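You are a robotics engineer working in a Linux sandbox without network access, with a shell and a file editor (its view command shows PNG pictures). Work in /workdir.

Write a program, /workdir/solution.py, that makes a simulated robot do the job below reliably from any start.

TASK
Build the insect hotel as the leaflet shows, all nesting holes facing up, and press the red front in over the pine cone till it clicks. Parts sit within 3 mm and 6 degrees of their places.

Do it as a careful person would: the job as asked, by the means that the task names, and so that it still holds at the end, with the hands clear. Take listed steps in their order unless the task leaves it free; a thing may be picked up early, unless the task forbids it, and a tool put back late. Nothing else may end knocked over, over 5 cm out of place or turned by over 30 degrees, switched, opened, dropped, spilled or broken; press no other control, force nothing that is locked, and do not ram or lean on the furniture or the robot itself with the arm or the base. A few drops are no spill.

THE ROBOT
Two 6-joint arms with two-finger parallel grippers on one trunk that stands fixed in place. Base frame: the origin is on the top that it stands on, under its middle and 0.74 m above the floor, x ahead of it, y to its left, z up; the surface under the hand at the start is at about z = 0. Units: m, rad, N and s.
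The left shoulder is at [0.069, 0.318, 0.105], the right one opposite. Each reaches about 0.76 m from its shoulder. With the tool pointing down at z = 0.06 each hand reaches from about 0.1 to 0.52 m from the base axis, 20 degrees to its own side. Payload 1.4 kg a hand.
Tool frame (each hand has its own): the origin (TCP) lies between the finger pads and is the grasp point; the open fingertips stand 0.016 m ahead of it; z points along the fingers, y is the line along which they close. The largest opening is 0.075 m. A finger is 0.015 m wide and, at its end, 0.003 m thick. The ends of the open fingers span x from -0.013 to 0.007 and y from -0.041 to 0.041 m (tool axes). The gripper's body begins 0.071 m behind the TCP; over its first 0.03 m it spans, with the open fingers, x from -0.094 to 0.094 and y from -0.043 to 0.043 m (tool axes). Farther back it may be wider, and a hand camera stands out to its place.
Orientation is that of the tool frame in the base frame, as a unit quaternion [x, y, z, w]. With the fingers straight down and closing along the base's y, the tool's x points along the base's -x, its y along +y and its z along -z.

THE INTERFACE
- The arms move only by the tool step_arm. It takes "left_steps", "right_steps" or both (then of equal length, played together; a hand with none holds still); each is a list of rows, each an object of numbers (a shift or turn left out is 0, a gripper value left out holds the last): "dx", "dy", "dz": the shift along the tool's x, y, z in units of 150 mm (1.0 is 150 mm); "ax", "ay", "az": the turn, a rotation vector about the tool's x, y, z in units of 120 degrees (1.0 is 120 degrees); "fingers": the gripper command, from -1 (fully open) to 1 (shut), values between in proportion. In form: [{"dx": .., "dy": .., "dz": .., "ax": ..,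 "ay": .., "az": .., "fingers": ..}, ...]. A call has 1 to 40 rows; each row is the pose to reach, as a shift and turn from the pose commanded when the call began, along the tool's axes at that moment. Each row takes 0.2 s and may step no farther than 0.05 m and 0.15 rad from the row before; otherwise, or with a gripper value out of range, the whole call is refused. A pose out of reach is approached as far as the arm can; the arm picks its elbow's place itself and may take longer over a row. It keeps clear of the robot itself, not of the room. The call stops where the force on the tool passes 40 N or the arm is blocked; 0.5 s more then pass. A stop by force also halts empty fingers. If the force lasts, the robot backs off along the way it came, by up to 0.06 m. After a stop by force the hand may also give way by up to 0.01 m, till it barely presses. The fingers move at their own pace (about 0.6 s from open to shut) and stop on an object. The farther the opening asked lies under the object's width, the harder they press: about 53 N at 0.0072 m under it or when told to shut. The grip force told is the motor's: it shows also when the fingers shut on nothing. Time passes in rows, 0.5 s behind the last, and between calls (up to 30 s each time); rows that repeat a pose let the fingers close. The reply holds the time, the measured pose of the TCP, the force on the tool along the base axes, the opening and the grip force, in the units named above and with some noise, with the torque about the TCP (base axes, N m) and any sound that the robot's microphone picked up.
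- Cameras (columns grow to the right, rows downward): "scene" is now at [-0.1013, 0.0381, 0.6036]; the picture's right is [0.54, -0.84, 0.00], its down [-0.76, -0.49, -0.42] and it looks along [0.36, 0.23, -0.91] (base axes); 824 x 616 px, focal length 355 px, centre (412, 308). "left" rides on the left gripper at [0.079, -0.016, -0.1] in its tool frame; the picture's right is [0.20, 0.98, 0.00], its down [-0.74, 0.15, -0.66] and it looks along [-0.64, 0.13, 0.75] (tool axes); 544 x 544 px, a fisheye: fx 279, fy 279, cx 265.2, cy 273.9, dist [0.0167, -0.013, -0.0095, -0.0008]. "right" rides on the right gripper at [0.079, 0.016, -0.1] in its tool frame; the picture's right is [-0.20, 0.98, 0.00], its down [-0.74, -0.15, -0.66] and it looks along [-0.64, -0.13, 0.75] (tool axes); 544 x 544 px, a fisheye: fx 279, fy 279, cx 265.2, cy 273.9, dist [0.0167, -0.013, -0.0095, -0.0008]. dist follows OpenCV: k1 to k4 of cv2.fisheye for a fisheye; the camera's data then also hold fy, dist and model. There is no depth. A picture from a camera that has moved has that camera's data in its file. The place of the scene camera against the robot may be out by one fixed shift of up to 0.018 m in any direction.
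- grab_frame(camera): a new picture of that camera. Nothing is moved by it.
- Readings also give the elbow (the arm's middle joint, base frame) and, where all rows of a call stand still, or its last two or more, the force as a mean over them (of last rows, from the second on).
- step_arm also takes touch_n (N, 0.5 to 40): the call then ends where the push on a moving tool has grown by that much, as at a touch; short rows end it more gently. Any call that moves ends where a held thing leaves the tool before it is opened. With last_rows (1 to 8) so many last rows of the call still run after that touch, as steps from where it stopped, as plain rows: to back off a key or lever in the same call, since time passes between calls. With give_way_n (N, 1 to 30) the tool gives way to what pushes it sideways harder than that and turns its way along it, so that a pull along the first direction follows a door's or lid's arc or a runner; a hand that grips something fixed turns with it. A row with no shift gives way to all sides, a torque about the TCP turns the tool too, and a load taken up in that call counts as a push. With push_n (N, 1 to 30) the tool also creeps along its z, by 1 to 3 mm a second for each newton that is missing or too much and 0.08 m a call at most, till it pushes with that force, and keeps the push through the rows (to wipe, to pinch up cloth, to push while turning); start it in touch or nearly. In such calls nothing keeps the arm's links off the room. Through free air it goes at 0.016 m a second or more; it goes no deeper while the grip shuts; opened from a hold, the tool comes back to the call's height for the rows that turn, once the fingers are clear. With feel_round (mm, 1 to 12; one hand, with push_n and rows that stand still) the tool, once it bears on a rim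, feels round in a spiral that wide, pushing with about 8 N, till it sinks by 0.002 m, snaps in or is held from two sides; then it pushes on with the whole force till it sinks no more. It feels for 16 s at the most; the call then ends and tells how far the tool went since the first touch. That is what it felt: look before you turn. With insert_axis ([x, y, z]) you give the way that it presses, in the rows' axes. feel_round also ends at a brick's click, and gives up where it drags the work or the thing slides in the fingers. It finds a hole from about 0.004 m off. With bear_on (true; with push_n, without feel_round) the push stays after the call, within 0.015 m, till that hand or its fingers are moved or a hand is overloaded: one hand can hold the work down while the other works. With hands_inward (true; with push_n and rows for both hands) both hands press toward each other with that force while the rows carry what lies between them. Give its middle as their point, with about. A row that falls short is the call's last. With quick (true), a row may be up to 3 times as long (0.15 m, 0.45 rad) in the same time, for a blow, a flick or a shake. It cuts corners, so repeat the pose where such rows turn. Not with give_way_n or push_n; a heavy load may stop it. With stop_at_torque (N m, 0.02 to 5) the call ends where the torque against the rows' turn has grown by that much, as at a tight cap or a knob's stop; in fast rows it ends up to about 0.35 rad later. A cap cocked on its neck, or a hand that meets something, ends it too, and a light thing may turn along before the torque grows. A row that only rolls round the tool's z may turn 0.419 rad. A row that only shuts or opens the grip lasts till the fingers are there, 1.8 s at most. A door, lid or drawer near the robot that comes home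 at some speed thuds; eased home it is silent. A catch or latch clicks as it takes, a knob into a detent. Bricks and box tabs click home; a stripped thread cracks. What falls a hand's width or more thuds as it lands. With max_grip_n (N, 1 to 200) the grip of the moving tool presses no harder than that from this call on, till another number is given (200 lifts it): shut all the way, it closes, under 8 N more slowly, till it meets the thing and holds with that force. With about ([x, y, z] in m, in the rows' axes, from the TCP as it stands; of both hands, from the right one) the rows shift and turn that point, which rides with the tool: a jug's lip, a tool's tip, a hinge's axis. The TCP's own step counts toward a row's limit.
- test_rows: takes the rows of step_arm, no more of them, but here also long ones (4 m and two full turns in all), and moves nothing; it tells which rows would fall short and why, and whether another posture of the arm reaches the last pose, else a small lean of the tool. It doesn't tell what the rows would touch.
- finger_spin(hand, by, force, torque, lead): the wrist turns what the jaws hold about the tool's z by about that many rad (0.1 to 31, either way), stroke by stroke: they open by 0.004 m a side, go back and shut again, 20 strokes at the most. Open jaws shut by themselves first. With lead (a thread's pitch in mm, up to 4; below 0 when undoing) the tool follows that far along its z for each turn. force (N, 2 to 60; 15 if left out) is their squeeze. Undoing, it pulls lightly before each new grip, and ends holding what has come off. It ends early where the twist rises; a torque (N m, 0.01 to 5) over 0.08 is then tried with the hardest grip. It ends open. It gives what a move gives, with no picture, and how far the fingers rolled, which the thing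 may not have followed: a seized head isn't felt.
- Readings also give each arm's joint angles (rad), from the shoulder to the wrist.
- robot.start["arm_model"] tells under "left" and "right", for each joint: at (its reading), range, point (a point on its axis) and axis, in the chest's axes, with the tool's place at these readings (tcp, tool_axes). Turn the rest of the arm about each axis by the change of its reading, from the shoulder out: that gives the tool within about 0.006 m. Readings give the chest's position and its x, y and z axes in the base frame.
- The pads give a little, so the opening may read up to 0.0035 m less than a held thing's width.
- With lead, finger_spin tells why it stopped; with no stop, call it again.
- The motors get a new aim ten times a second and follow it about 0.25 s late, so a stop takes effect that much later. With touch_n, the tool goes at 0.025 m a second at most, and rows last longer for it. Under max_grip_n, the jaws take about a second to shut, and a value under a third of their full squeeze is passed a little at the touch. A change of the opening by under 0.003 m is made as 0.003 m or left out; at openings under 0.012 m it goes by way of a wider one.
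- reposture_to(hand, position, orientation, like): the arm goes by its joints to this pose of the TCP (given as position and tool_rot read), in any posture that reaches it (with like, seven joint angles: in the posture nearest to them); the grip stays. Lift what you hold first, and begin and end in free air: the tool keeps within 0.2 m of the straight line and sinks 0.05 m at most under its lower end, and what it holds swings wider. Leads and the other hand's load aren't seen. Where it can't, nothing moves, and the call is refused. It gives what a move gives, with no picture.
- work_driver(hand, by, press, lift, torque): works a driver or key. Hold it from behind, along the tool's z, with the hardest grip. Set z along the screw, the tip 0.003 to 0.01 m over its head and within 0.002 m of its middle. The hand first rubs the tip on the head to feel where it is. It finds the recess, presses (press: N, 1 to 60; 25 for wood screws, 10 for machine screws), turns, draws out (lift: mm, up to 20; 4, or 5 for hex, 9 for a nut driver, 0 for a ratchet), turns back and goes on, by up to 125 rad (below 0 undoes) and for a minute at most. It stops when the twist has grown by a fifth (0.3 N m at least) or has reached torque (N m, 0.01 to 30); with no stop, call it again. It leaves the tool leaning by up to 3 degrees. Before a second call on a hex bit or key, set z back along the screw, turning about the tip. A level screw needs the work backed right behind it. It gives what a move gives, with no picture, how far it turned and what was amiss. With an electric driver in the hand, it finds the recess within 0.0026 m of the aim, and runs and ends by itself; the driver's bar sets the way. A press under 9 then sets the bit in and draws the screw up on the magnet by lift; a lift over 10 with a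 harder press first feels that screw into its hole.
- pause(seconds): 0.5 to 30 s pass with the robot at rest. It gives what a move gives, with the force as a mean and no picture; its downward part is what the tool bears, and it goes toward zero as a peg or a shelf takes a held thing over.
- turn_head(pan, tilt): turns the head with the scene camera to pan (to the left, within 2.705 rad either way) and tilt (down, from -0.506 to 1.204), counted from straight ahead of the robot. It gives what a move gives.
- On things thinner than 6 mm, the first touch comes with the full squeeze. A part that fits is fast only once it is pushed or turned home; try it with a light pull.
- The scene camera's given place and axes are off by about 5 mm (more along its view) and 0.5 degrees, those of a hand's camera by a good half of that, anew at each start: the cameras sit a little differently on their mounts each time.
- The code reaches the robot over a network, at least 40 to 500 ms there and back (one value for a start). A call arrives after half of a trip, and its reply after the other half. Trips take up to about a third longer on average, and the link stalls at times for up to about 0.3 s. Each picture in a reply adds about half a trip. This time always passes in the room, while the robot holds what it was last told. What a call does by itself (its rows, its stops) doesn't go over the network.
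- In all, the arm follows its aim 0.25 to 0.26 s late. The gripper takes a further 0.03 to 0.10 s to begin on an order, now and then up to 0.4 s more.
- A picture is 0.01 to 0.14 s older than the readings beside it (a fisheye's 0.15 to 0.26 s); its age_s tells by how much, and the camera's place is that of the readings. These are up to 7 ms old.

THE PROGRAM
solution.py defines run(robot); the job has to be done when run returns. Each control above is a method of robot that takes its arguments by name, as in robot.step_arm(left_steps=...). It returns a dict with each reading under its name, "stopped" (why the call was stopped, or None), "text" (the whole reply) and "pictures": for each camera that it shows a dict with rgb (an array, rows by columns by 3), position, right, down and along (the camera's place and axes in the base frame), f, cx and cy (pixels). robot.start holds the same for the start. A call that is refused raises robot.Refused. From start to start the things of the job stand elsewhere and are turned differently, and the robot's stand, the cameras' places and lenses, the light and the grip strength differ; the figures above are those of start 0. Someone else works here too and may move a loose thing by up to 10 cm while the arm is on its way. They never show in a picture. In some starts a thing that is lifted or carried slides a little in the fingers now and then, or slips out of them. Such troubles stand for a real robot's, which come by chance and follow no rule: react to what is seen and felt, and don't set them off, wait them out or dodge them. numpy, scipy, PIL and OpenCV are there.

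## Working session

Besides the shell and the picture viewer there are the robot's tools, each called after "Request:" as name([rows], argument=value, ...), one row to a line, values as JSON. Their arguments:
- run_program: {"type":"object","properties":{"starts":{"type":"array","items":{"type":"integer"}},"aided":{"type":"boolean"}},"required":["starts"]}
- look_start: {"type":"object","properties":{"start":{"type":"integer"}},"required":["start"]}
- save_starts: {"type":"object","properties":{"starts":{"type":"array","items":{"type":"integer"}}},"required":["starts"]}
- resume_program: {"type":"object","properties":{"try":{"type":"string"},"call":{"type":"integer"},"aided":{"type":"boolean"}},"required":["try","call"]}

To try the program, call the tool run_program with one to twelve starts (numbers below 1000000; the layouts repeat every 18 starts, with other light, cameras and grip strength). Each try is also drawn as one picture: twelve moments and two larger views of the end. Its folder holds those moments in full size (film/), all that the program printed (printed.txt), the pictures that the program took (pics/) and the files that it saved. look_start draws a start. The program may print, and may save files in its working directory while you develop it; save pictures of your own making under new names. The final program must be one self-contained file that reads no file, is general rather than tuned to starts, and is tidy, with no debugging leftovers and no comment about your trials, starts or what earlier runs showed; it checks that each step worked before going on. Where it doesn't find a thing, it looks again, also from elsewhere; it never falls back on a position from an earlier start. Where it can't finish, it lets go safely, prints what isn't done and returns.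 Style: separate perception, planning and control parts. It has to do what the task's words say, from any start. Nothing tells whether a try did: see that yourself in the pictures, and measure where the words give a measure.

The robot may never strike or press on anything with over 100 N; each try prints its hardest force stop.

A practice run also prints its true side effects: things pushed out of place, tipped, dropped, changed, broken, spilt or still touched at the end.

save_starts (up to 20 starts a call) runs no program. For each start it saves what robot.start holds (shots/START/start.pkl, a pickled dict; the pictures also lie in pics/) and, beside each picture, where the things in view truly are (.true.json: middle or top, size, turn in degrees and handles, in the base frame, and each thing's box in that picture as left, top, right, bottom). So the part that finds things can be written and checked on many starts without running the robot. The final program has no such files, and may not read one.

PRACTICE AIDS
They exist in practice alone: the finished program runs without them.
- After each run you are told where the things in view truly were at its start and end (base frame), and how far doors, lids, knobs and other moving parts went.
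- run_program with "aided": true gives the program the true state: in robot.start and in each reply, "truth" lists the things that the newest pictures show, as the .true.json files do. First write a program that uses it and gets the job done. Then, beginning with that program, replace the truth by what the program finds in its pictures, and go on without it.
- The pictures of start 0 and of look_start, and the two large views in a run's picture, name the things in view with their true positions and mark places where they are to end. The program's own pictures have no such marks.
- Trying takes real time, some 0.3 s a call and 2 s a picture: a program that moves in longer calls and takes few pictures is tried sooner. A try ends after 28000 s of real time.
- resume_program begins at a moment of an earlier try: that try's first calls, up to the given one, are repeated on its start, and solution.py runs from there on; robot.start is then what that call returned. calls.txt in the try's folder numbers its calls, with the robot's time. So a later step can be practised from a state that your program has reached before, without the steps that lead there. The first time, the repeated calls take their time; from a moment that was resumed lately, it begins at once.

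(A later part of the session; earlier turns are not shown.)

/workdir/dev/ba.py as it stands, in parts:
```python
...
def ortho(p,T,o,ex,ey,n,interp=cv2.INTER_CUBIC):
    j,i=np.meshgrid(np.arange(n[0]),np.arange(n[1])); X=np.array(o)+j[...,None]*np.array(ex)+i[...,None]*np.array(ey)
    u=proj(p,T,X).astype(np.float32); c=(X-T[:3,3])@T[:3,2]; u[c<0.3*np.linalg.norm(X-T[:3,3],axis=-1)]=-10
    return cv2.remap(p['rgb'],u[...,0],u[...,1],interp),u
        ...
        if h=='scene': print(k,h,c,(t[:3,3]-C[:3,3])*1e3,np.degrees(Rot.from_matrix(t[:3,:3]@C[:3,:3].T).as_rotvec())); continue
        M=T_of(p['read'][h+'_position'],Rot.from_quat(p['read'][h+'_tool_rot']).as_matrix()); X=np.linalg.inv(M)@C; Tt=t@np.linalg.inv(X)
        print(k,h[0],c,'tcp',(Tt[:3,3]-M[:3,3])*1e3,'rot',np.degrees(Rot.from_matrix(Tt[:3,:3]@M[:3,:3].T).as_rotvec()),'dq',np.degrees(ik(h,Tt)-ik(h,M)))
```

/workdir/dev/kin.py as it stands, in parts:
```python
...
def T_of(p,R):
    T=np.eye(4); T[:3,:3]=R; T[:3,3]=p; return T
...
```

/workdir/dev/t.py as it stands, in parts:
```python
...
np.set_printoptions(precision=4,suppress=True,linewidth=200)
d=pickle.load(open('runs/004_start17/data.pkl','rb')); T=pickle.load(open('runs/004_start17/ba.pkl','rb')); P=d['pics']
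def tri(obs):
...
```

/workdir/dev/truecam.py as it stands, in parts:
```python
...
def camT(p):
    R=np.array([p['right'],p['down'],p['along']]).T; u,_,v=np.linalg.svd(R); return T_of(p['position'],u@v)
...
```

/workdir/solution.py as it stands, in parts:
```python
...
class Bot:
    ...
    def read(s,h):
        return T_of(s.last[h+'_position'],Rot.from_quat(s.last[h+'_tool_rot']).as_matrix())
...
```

```bash
cd /workdir
cat > dev/pp.py <<'E'
import sys,pickle,numpy as np,cv2
# pp.py run out cols scale crop(x0,y0,x1,y1|-) gamma idx...
d=pickle.load(open(sys.argv[1]+'/data.pkl','rb')); cols=int(sys.argv[3]); sc=float(sys.argv[4]); ims=[]
for k in sys.argv[7:]:
    im=d['pics'][int(k)]['rgb']
    if sys.argv[5]!='-':
        x0,y0,x1,y1=map(int,sys.argv[5].split(',')); im=im[y0:y1,x0:x1]
    im=cv2.resize((255*(im/255.)**float(sys.argv[6])).astype(np.uint8),None,fx=sc,fy=sc,interpolation=cv2.INTER_CUBIC); cv2.putText(im,k,(2,14),0,.5,(255,255,0)); ims.append(im)
while len(ims)%cols: ims.append(ims[0]*0)
cv2.imwrite(sys.argv[2],np.vstack([np.hstack(ims[i:i+cols]) for i in range(0,len(ims),cols)])[...,::-1])
E
python3 dev/pp.py runs/005_start5 view/a.png 3 1 0,0,544,380 .8 0 3 5 6 9 11 14 21 22
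```

```text
(no output)
```

View /workdir/view/a.png

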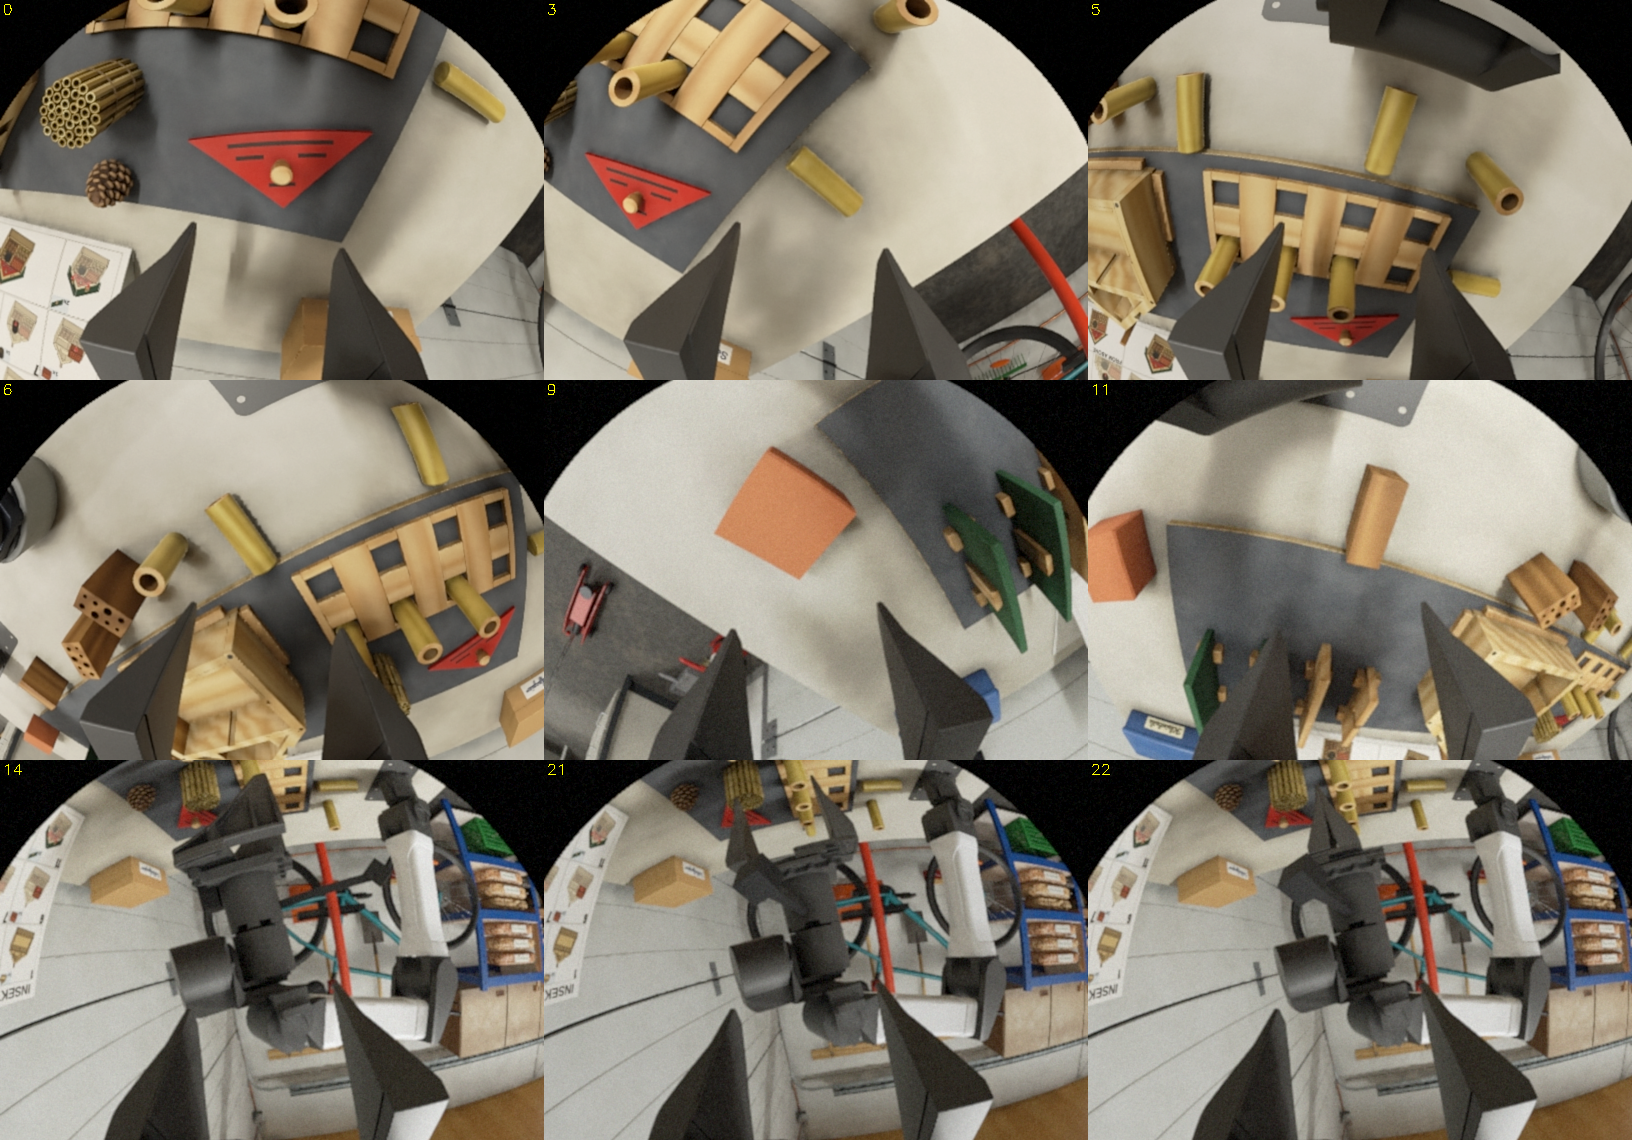

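```bash
cd /workdir; for s in 5 9 2; do python3 dev/ba.py runs/005_start$s > runs/005_start$s/ba.txt; done; cat > dev/t.py <<'E'
import sys; sys.path.insert(0,'dev')
from ba import *
r='runs/005_start9'
d=pickle.load(open(r+'/data.pkl','rb')); T=pickle.load(open(r+'/ba.pkl','rb')); P=d['pics']
def rd(p,h): return T_of(p['read'][h+'_position'],Rot.from_quat(p['read'][h+'_tool_rot']).as_matrix())
E=T[19]@np.linalg.inv(camT(P[19]))
ims=[]
for k,ax in((20,0),(21,1),(22,1)):
    M=E@rd(P[k],'left'); C=np.linalg.inv(M)@T[k]
    ex=np.zeros(3); ex[ax]=.0004; o=-ex*(350 if ax==0 else 250); o[2]=-.26; w=620 if ax==0 else 500
    if ax: o[0]=-.0
    im,_=ortho(P[k],C,o,ex,[0,0,.0004],(w,730)); im=np.ascontiguousarray((255*(im/255.)**.55).astype(np.uint8))
    for i in range(0,730,50): cv2.putText(im,'%d'%round(-260+i*.4),(0,i+4),0,.4,(0,255,255))
    for i in range(0,w,50):
        cv2.putText(im,'%d'%round(o[ax]*1e3+i*.4),(i-10,725),0,.4,(0,255,255))
        for j in range(0,730,50): cv2.circle(im,(i,j),1,(255,0,255),-1)
    ims.append(im); print(C[:3,3])
cv2.imwrite('view/a.png',np.hstack(ims)[...,::-1])
E
python3 dev/t.py; python3 dev/pp.py runs/005_start9 view/b.png 2 2 60,200,480,500 .55 23 25
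```

```text
[-0.0092795  -0.28421248 -0.18169733]
[ 0.2560007   0.0216196  -0.18163445]
[ 0.25500571  0.02268313 -0.18215248]
```

View /workdir/view/a.png

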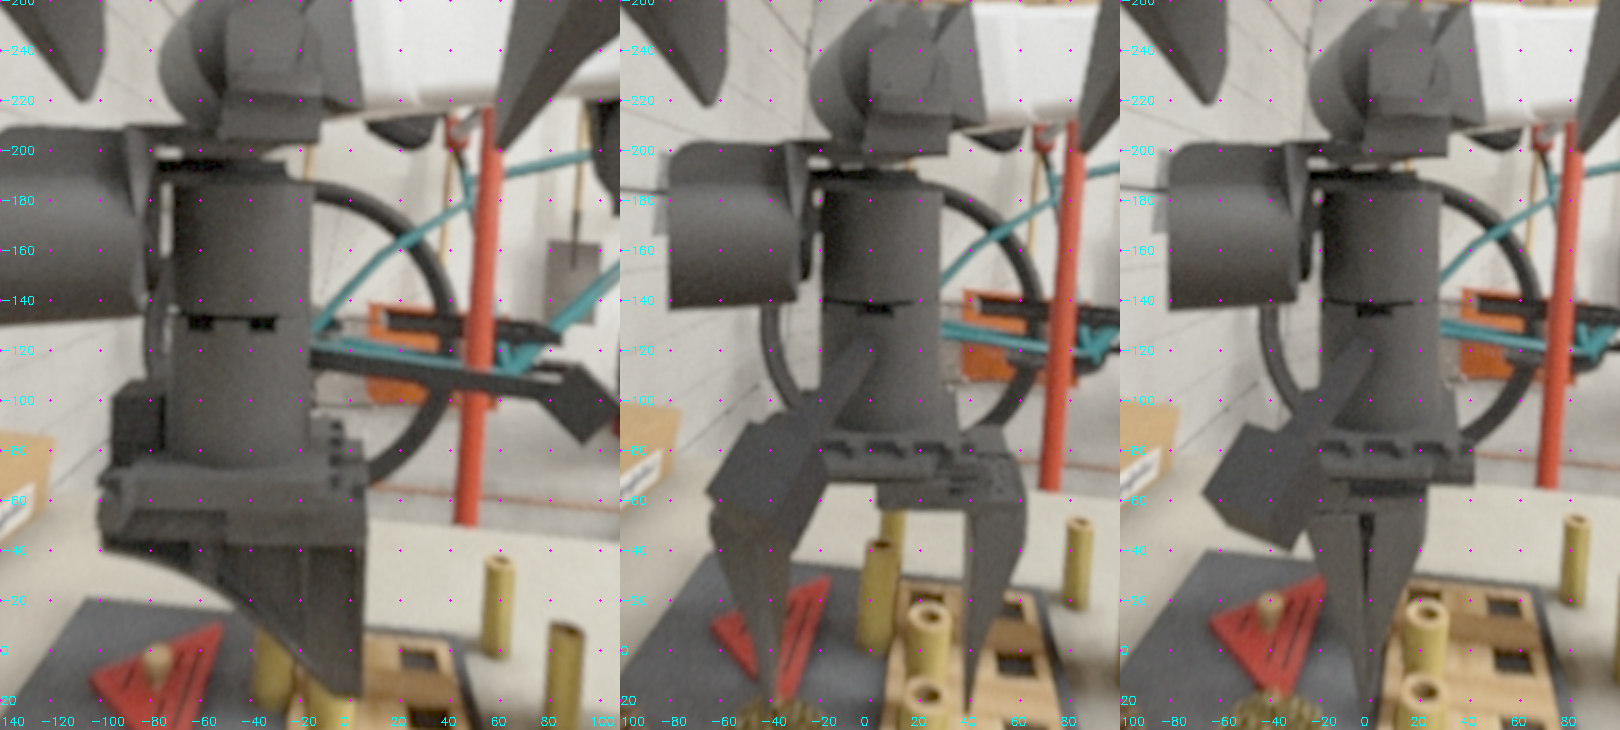

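View /workdir/view/b.png

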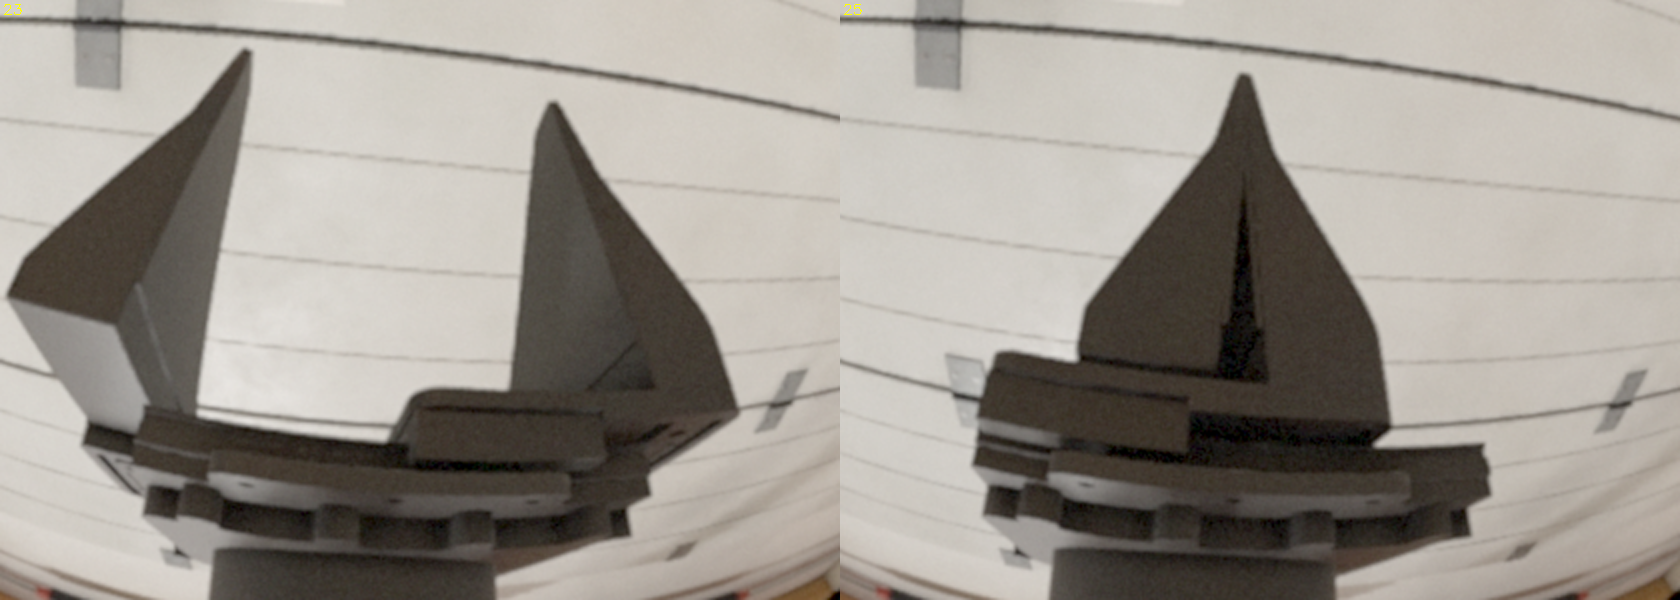

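```bash
cd /workdir; df -h . | tail -1
mkdir -p src; cat > src/a_geometry.py <<'E'
"""Builds the insect hotel of the leaflet with two arms.

The parts of this file: geometry and kinematics, the kit's shapes, perception,
planning, control and the job itself. Poses are 4 x 4 matrices in the base
frame, lengths are metres unless a comment says millimetres.
"""
import itertools

import cv2
import numpy as np
from scipy import ndimage
from scipy.spatial import ConvexHull
from scipy.spatial.transform import Rotation

# =============================================================================
# Geometry and kinematics
# =============================================================================

MM = 1e-3
DEG = np.pi / 180
HANDS = ("left", "right")
OTHER = {"left": "right", "right": "left"}


def make_pose(position=(0, 0, 0), rotation=None):
    pose = np.eye(4)
    pose[:3, 3] = position
    if rotation is not None:
        pose[:3, :3] = rotation
    return pose


def turn(axis, angle):
    """A pure rotation about the coordinate axis 0, 1 or 2, as a pose."""
    pose = np.eye(4)
    i, j = (axis + 1) % 3, (axis + 2) % 3
    pose[i, i] = pose[j, j] = np.cos(angle)
    pose[j, i] = np.sin(angle)
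    pose[i, j] = -pose[j, i]
    return pose


def shift(x=0.0, y=0.0, z=0.0):
    return make_pose((x, y, z))


def level_pose(x, y, z, yaw):
    return shift(x, y, z) @ turn(2, yaw)


def yaw_of(pose):
    return np.arctan2(pose[1, 0], pose[0, 0])


def inverse(pose):
    return make_pose(-pose[:3, :3].T @ pose[:3, 3], pose[:3, :3].T)


def apply(pose, points):
    return np.asarray(points) @ pose[:3, :3].T + pose[:3, 3]


def unit(vectors):
    return vectors / np.maximum(np.linalg.norm(vectors, axis=-1, keepdims=True), 1e-12)


def nudged(pose, change):
    """The pose shifted by change[:3] and turned about its own origin by change[3:], in base axes."""
    rotation = cv2.Rodrigues(np.array(change[3:6], float))[0]
    return make_pose(pose[:3, 3] + change[:3], rotation @ pose[:3, :3])


def difference(pose, reference):
    """The change that `nudged` needs to take the reference to the pose."""
    rotation = Rotation.from_matrix(pose[:3, :3] @ reference[:3, :3].T).as_rotvec()
    return np.concatenate([pose[:3, 3] - reference[:3, 3], rotation])


def spread(position, angle, axes=None):
    """The information matrix of a pose known to these standard deviations along the given axes."""
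    sigma = np.concatenate([np.broadcast_to(position, 3), np.broadcast_to(angle, 3)])
    basis = np.eye(6) if axes is None else np.kron(np.eye(2), axes[:3, :3])
    return basis @ np.diag(sigma ** -2.0) @ basis.T


class Kinematics:
    """One arm. Its six angles are zero with the upper arm upright, the forearm level and the tool down."""

    SHOULDER, UPPER_ARM, FOREARM, WRIST = 0.02, 0.264, (0.245, 0.06), 0.074
    TOOL = np.array([0.044, 0.0, 0.1663])
    DOWN = np.diag([-1.0, 1.0, -1.0, 1.0])
    JOINTS = [0, 1, 3, 4, 5, 6]

    def __init__(self, hand, start):
        model = start["arm_model"][hand]
        self.base = np.add(start["chest position"], [*model["point"][0][:2], model["point"][1][2]])
        mirror = np.sign(model["axis"][0][2])
        signs = np.array([mirror, 1, 1, 1, mirror, mirror])
        zero = np.array([0, 0, 1, 1, 1, 0]) * np.pi / 2
        self.limits = np.sort((np.array(model["range"])[self.JOINTS].T - zero) * signs, axis=0)

    def frames(self, angles):
        """The frames at the shoulder, the elbow, the wrist's pitch joint, the wrist's centre and the TCP."""
        shoulder = make_pose(self.base) @ turn(2, angles[0]) @ shift(self.SHOULDER) @ turn(1, angles[1])
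        elbow = shoulder @ shift(z=self.UPPER_ARM) @ turn(1, angles[2])
        pitch = elbow @ shift(self.FOREARM[0], 0, self.FOREARM[1]) @ turn(1, angles[3])
        wrist = pitch @ shift(z=-self.WRIST) @ turn(0, -angles[4])
        tool = wrist @ turn(2, -angles[5]) @ self.DOWN @ make_pose(self.TOOL)
        return shoulder, elbow, pitch, wrist, tool

    def tool(self, angles):
        return self.frames(angles)[-1]

    def angles(self, tool):
        """The angles for a tool pose or a stack of them; NaN beyond the arm's length."""
        rotation = tool[..., :3, :3]
        wrist = tool[..., :3, 3] - rotation @ self.TOOL - self.base
        swing = np.arctan2(wrist[..., 1], wrist[..., 0])
        cos, sin = np.cos(swing)[..., None], np.sin(swing)[..., None]
        rotation = rotation * [-1, 1, -1]
        outward = cos * rotation[..., 0, :] + sin * rotation[..., 1, :]
        across = cos * rotation[..., 1, :] - sin * rotation[..., 0, :]
        pitch = np.arctan2(outward[..., 2], rotation[..., 2, 2])
        lean = np.arcsin(np.clip(across[..., 2], -1, 1))
        roll = -np.arctan2(across[..., 0], across[..., 1])
        x = np.hypot(wrist[..., 0], wrist[..., 1]) - self.SHOULDER + self.WRIST * np.sin(pitch)
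        z = wrist[..., 2] + self.WRIST * np.cos(pitch)
        upper, fore = self.UPPER_ARM, np.hypot(*self.FOREARM)
        with np.errstate(invalid="ignore"):
            bend = np.arccos((x * x + z * z - upper ** 2 - fore ** 2) / (2 * upper * fore))
        shoulder = np.arctan2(x, z) - np.arctan2(fore * np.sin(bend), upper + fore * np.cos(bend))
        elbow = bend - np.arctan2(*self.FOREARM)
        return np.stack([swing, shoulder, elbow, pitch - shoulder - elbow, lean, roll], axis=-1)

    def margin(self, tool):
        """How far the joints stay from their ends at these poses (rad); negative when out of reach."""
        angles = self.angles(tool)
        room = np.minimum(angles - self.limits[0], self.limits[1] - angles).min(axis=-1)
        bend = angles[..., 2] + np.arctan2(*self.FOREARM)
        return np.nan_to_num(np.minimum(room, 0.5 * (bend - 0.25)), nan=-1.0)


class Solid:
    """A convex body, given by its corners."""

    def __init__(self, corners):
        self.corners = np.asarray(corners, float)
        self.hull = ConvexHull(self.corners)
        first = np.unique(self.hull.equations.round(6) + 0.0, axis=0, return_index=True)[1]
        self.planes = self.hull.equations[first]

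    def distance(self, points):
        """A lower bound of the distance to the body; negative inside."""
        return (points @ self.planes[:, :3].T + self.planes[:, 3]).max(axis=-1)

    def hides(self, points, eye, grown):
        """Which lines of sight from the points to the eye pass through the body, grown by so much."""
        start = points @ self.planes[:, :3].T + self.planes[:, 3] - grown
        slope = self.planes[:, :3] @ eye + self.planes[:, 3] - grown - start
        crossing = -start / np.where(np.abs(slope) < 1e-12, 1e-12, slope)
        enters = np.where(slope <= -1e-12, crossing, 0.0).max(axis=1)
        leaves = np.where(slope > -1e-12, crossing, 1.0).min(axis=1)
        return np.maximum(enters, 0.0) < np.minimum(leaves, 1.0)

    def edges(self):
        """Each edge's two ends and the normals of its two faces."""
        normals = self.hull.equations[:, :3]
        for face, neighbours in enumerate(self.hull.neighbors):
            for corner, other in enumerate(neighbours):
                if other > face and normals[face] @ normals[other] < 0.99999:
                    start, end = self.corners[np.delete(self.hull.simplices[face], corner)]
                    yield start, end, normals[face], normals[other]


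def prism(outline, bottom, top):
    """An upright prism over a convex outline, all in millimetres."""
    return Solid([(x * MM, y * MM, z * MM) for x, y in outline for z in (bottom, top)])


def box(xs, ys, zs):
    """A box between two values along each axis, in millimetres."""
    return prism(itertools.product(xs, ys), *zs)


def turned_body(profile, centre=(0, 0), sides=28):
    """A body of revolution about an upright axis from (radius, height) pairs, in millimetres."""
    angles = np.arange(sides) * 2 * np.pi / sides
    return Solid([((centre[0] + r * np.cos(a)) * MM, (centre[1] + r * np.sin(a)) * MM, z * MM)
                  for r, z in profile for a in angles])


class Shape:
    """A union of convex solids, with sample points along all edges that a camera can see on it.

    `holes` are (x, y, z, radius) in millimetres: round openings in a face that looks up.
    """

    def __init__(self, solids, holes=(), spacing=3 * MM):
        self.solids = solids
        self.holes = np.reshape(holes, (-1, 4)) * MM
        self.corners = np.vstack([solid.corners for solid in solids])
        self.radius = np.linalg.norm(self.corners, axis=1).max()
        rows = []
        for solid in solids:
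            for start, end, first, second in solid.edges():
                count = max(1, round(np.linalg.norm(end - start) / spacing))
                for share in (np.arange(count) + 0.5) / count:
                    rows.append([start + share * (end - start), unit(end - start), first, second])
        rows = list(np.array(rows)[self._stands_out(np.array(rows))])
        for x, y, z, radius in self.holes:
            for angle in np.linspace(0, 2 * np.pi, max(4, round(2 * np.pi * radius / spacing)), endpoint=False):
                cos, sin = np.cos(angle), np.sin(angle)
                rows.append([(x + radius * cos, y + radius * sin, z), (-sin, cos, 0), (0, 0, 1), (0, 0, 1)])
        self.points, self.tangents, self.first, self.second = np.array(rows, float).transpose(1, 0, 2)
        bend = np.sum(self.first * self.second, axis=1)
        self.on_hole = bend > 0.999999
        self.smooth = (bend > 0.85) & ~self.on_hole

    def _stands_out(self, rows):
        """Which edge samples are not mere seams between two solids."""
        points, first, second = rows[:, 0], rows[:, 2], rows[:, 3]
        bend = np.sum(first * second, axis=1, keepdims=True)
        beside = [points + 0.2 * MM * unit(a - bend * b) - 0.02 * MM * b for a, b in ((first, second), (second, first))]
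        return (self.distance(beside[0]) > 0) & (self.distance(beside[1]) > 0)

    def distance(self, points):
        return np.min([solid.distance(points) for solid in self.solids], axis=0)

    def hides(self, points, eye, grown=0.0):
        return np.any([solid.hides(points, eye, grown) for solid in self.solids], axis=0)

    def visible(self, eye):
        """The indices of the edge samples that show as edges from this point."""
        sight = unit(eye - self.points)
        first, second = np.sum(sight * self.first, axis=1), np.sum(sight * self.second, axis=1)
        outline = first * second < 0
        crease = ~self.smooth & (np.minimum(first, second) > np.where(self.on_hole, 0.25, 0.05))
        chosen = np.flatnonzero(outline | crease)
        return chosen[~self.hides(self.points[chosen], eye, -0.15 * MM)]
E
cat > src/c1_view.py <<'E'


# =============================================================================
# Perception
# =============================================================================

class View:
    """A picture with its lens, the camera's pose and the things known to stand in its way."""

    def __init__(self, picture):
        axes = np.array([picture["right"], picture["down"], picture["along"]], float).T
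        self.pose = make_pose(picture["position"], Rotation.from_matrix(axes).as_matrix())
        self.rgb = np.asarray(picture["rgb"], np.uint8)
        self.focal = np.array([picture["f"], picture.get("fy", picture["f"])], float)
        self.centre = np.array([picture["cx"], picture["cy"]], float)
        self.fisheye = np.array(picture["dist"], float) if picture.get("model") == "fisheye" else None
        self.blockers = []
        red, green, blue = cv2.split(self.rgb.astype(np.float32))
        self.channels = cv2.merge([cv2.GaussianBlur(0.3 * red + 0.5 * green + 0.2 * blue, (0, 0), 0.6),
                                   cv2.GaussianBlur(red - green, (0, 0), 0.9),
                                   cv2.GaussianBlur(0.5 * (red + green) - blue, (0, 0), 0.9)])

    @property
    def eye(self):
        return self.pose[:3, 3]

    def project(self, points):
        local = (points - self.eye) @ self.pose[:3, :3]
        if self.fisheye is None:
            return self.centre + self.focal * local[..., :2] / np.maximum(local[..., 2:], 1e-3)
        radius = np.maximum(np.hypot(local[..., 0], local[..., 1]), 1e-9)
        angle = np.minimum(np.arctan2(radius, local[..., 2]), 1.4)
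        bent = angle * np.polyval([*self.fisheye[::-1], 1.0], angle ** 2)
        return self.centre + self.focal * local[..., :2] * (bent / radius)[..., None]

    def contains(self, pixels, border=4):
        size = np.array(self.rgb.shape[1::-1])
        inside = np.all((pixels >= border) & (pixels < size - 1 - border), axis=-1)
        if self.fisheye is not None:
            inside &= np.linalg.norm(pixels - self.centre, axis=-1) < 1.07 * self.focal[0] - border
        return inside

    def shows(self, points, others=()):
        """Which points lie in the picture and not behind a blocker or another (shape, pose)."""
        shown = self.contains(self.project(points))
        for shape, pose, grown in [*self.blockers, *((shape, pose, 0.7 * MM) for shape, pose in others)]:
            back = inverse(pose)
            eye = apply(back, self.eye)
            local = apply(back, points)
            near = shown & (np.linalg.norm(np.cross(eye, unit(local - eye)), axis=1) < shape.radius + grown)
            if near.any():
                shown[near] = ~shape.hides(local[near], eye, grown)
        return shown

    def outline(self, shape, pose, others=()):
        """The shape's visible edge samples: indices, points, pixels and normals in the picture."""
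        chosen = shape.visible(apply(inverse(pose), self.eye))
        chosen = chosen[self.shows(apply(pose, shape.points[chosen]), others)]
        points = apply(pose, shape.points[chosen])
        pixels = self.project(points)
        along = self.project(points + 0.1 * MM * shape.tangents[chosen] @ pose[:3, :3].T) - pixels
        return chosen, points, pixels, unit(along)[:, ::-1] * [1, -1]

    def edge_strength(self, pixels, normals, reach):
        """The contrast across each edge sample at whole pixel steps from -reach to reach."""
        steps = np.arange(-reach - 0.5, reach + 1)[None, :, None]
        line = pixels[:, None] + steps * normals[:, None]
        along = (normals[:, ::-1] * [1, -1])[:, None]
        profile = sum(sample(self.channels, line + side * along) for side in (-1.5, 0, 1.5)) / 3
        return np.linalg.norm(np.diff(profile, axis=1), axis=2)


def sample(image, pixels):
    """The image's values at a two-dimensional array of pixels."""
    return cv2.remap(image, pixels.astype(np.float32), None, cv2.INTER_LINEAR, borderMode=cv2.BORDER_REPLICATE)


class EdgeMatches:
    """The edges that a picture shows near the outline of a shape."""

    FAINTEST = 2.0

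    def __init__(self, view, shape, pose, reach, others=()):
        self.view = view
        self.chosen, points, self.pixels, self.normals = view.outline(shape, pose, others)
        self.local = shape.points[self.chosen]
        if not len(points):
            return
        strength = view.edge_strength(self.pixels, self.normals, reach + 1)
        before, here, after = strength[:, :-2], strength[:, 1:-1], strength[:, 2:]
        peak = (here >= before) & (here > after) & (here > self.FAINTEST)
        fraction = 0.5 * (after - before) / np.maximum(2 * here - before - after, 1e-6)
        self.offsets = np.arange(-reach, reach + 1) + np.where(peak, fraction, 0.0)
        self.salience = peak * here ** 2 / (here ** 2 + 25.0) * np.sqrt(here / strength.max(axis=1, keepdims=True).clip(1e-6))
        moved = view.project(points[:, None] + 0.1 * MM * np.eye(3)) - self.pixels[:, None]
        self.pull = np.sum(moved * self.normals[:, None], axis=2) / (0.1 * MM)

    def residuals(self, pose, tolerance):
        """For each sample the way to its likeliest edge (pixels), that edge's weight, and the Jacobian."""
        points = apply(pose, self.local)
        moved = np.sum((self.view.project(points) - self.pixels) * self.normals, axis=1)
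        gaps = self.offsets - moved[:, None]
        weights = self.salience / (1 + (gaps / tolerance) ** 2) ** 2
        best = np.arange(len(gaps)), weights.argmax(axis=1)
        return gaps[best], weights[best], np.hstack([self.pull, np.cross(points - pose[:3, 3], self.pull)])


class Fit:
    """A shape's pose, fitted to the edges in some views.

    `prior` is the information that ties it to `expected`. `support` is the share of the outline
    that the pictures confirm, `count` the number of samples in view, `information` what they tell.
    """

    NOISE = 0.8

    def __init__(self, shape, pose, views, prior, reach=6, others=(), expected=None):
        expected = pose if expected is None else expected
        self.pose, self.support, self.count, self.information = pose, 0.0, 0, np.zeros((6, 6))
        for reach in [step for step in (24, 12, 6, 3) if step <= reach] + [2]:
            matches = [EdgeMatches(view, shape, self.pose, reach, others) for view in views]
            matches = [match for match in matches if len(match.chosen)]
            if not matches:
                self.support, self.count = 0.0, 0
                return
            for tolerance in reach * np.array([0.8, 0.6, 0.45, 0.45]):
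                gaps, weights, jacobian = self._stack(matches, tolerance)
                weighted = jacobian.T * weights / (self.NOISE * max(1.0, reach / 3)) ** 2
                self.information = weighted @ jacobian
                pull = weighted @ gaps - prior @ difference(self.pose, expected)
                self.pose = nudged(self.pose, np.linalg.solve(self.information + prior, pull))
        weights = self._stack(matches, 1.8)[1]
        self.support, self.count = weights.mean(), len(weights)

    def _stack(self, matches, tolerance):
        return [np.concatenate(column) for column in zip(*(m.residuals(self.pose, tolerance) for m in matches))]
E
cat > dev/geo.py <<'E'
import pickle,sys
exec(open('/workdir/src/a_geometry.py').read()); exec(open('/workdir/src/c1_view.py').read())
np.set_printoptions(precision=2,suppress=True,linewidth=200)
G=dict(ix=55.5,iy=79.5,gd=3.8,wall=8,top=74,floor=20,gw=5,rt=15,dm=10,db=13,dd=6,dc=64.5,ly=38,lx=117,lz=68,apex=158.6)
def hotel(ix,iy,gd,wall,top,floor,gw,rt,dm,db,dd,dc,ly,lx,lz,apex):
    ox,oy=ix+gd+wall,iy+gd+wall; S=[prism([(-ox,-oy),(-ox,oy),(ox,oy),(ox,-oy),(apex,0)],12,floor)]
    r2=2**.5
    for s in(1,-1):
        S+=[box((s*(ix+gd),s*ox),(-oy,oy),(12,top)),box((-ox,ox),(s*(iy+gd),s*oy),(12,top))]
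        for t in(1,-1): S+=[box((s*ix,s*ox),(t*gw,t*oy),(12,top)),box((t*gw,t*ox),(s*iy,s*oy),(12,top))]
        P=lambda u,d:(apex-(u+d)/r2,s*(u-d)/r2)
        L=(apex-ox)*r2
        S+=[prism([P(dd,dd),P(rt,rt),P(L-rt,rt),P(L-dd,dd)],12,top),prism([P(0,0),P(dd,dd),P(dc-db,dd),P(dc-dm,0)],12,top),prism([P(L,0),P(L-dd,dd),P(dc+db,dd),P(dc+dm,0)],12,top)]
        ia=apex-rt*r2
        S+=[prism([(ox,s*ly),(ox,s*(ia-ox)),(ia-ly,s*ly)],12,lz)]
    S+=[prism([(lx,ia-lx),(lx,lx-ia),(ia,0)],12,lz),prism([(apex,0),(apex+6.4,6.4),(apex+6.4,-6.4),(apex+12.8,0)],12,91)]
    return Shape(S)
def draw(v,items,sc=2,crop=None):
    im=cv2.resize(v.rgb,None,fx=sc,fy=sc,interpolation=cv2.INTER_CUBIC)
    for it in items:
        for u in v.outline(*it)[2]: cv2.circle(im,tuple((((u+.5)*sc-.5)*16).round().astype(int)),12,(0,255,255) if it is items[0] else (255,0,255),-1,cv2.LINE_AA,4)
    return im[...,::-1]
def finger(w,s):
    h=w/2/MM
    return [Solid(np.array([(x,s*(h+y),z) for z,xs,t in sec for x in xs for y in(0,t)])*MM) for sec in([(16,(7,-7),2),(-8,(7,-34),7)],[(-8,(7,-34),7),(-43,(7,-90),22),(-66,(7,-97),23)])]
def grip(w): return Shape(finger(w,1)+finger(w,-1)+[box((-97,7),(-43,43),(-90,-55)),box((-75,-13),(-30,30),(-200,-60))])
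if __name__=='__main__':
    d=pickle.load(open('runs/004_start17/data.pkl','rb')); T=pickle.load(open('runs/004_start17/ba.pkl','rb')); P=d['pics']
    V=[]
    for p,t in zip(P,T):
        v=View(p); h=p['cam']
        if h!='scene':
            M=make_pose(p['read'][h+'_position'],Rotation.from_quat(p['read'][h+'_tool_rot']).as_matrix()); v.blockers=[(grip(p['read'][h+'_width']),t@inverse(v.pose)@M,5*MM)]
        v.pose=t; V.append(v)
    H=hotel(**G); print(len(H.points))
    H0=shift(.296,.0245,.083)@turn(0,1.5*DEG)@shift(z=-.074)
    ks=[0,5,6,7,8,9,10,15,16,17]
    f=Fit(H,H0,[V[k] for k in ks],spread(.02,.1),12); print(f.support,f.count,difference(f.pose,np.eye(4))*[1e3,1e3,1e3,57,57,57])
    ims=[]
    for k in ks:
        g=Fit(H,f.pose,[V[k]],spread(.02,.1),6); print(k,'%.2f'%g.support,g.count,difference(g.pose,f.pose)*[1e3,1e3,1e3,57,57,57])
        if k in(5,9,10,15): ims.append(draw(V[k],[(H,g.pose)],2)[:600,:900])
    cv2.imwrite('view/a.png',np.vstack([np.hstack(ims[:2]),np.hstack(ims[2:])])); pickle.dump(f.pose,open('dev/H17.pkl','wb'))
E
time python3 dev/geo.py
```

```text
/dev/vda        252G  1.7G   80G   2% /
2209
0.3411220555598638 8631 [296.93  26.41   5.06   1.02  -2.24  -0.48]
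0 0.80 637 [ 1.05 -1.62 -1.27 -0.15  1.11  0.17]
5 0.72 564 [-0.98  0.89 -0.35  0.07  1.    0.2 ]
6 0.86 958 [ 1.45  0.49 -0.44 -0.21  1.56  0.25]
7 0.40 847 [ 1.75 -0.86  0.44 -1.48  0.09 -1.45]
8 0.77 1034 [-0.99 -3.98  1.54 -0.16  1.94  0.06]
9 0.76 814 [-1.36 -3.22 -1.66 -0.18  1.11  0.2 ]
10 0.42 1147 [-0.55  2.32  2.78  1.    0.25 -1.01]
15 0.72 709 [-0.59  3.76 -1.54  0.29  0.98  0.32]
16 0.34 1119 [ 0.1   0.2  -4.26 -2.47 -1.48 -0.07]
17 0.33 1084 [ 0.23  1.03 -2.65  0.47 -0.74  1.51]
real	0m1.741s
user	0m1.638s
sys	0m0.228s
```

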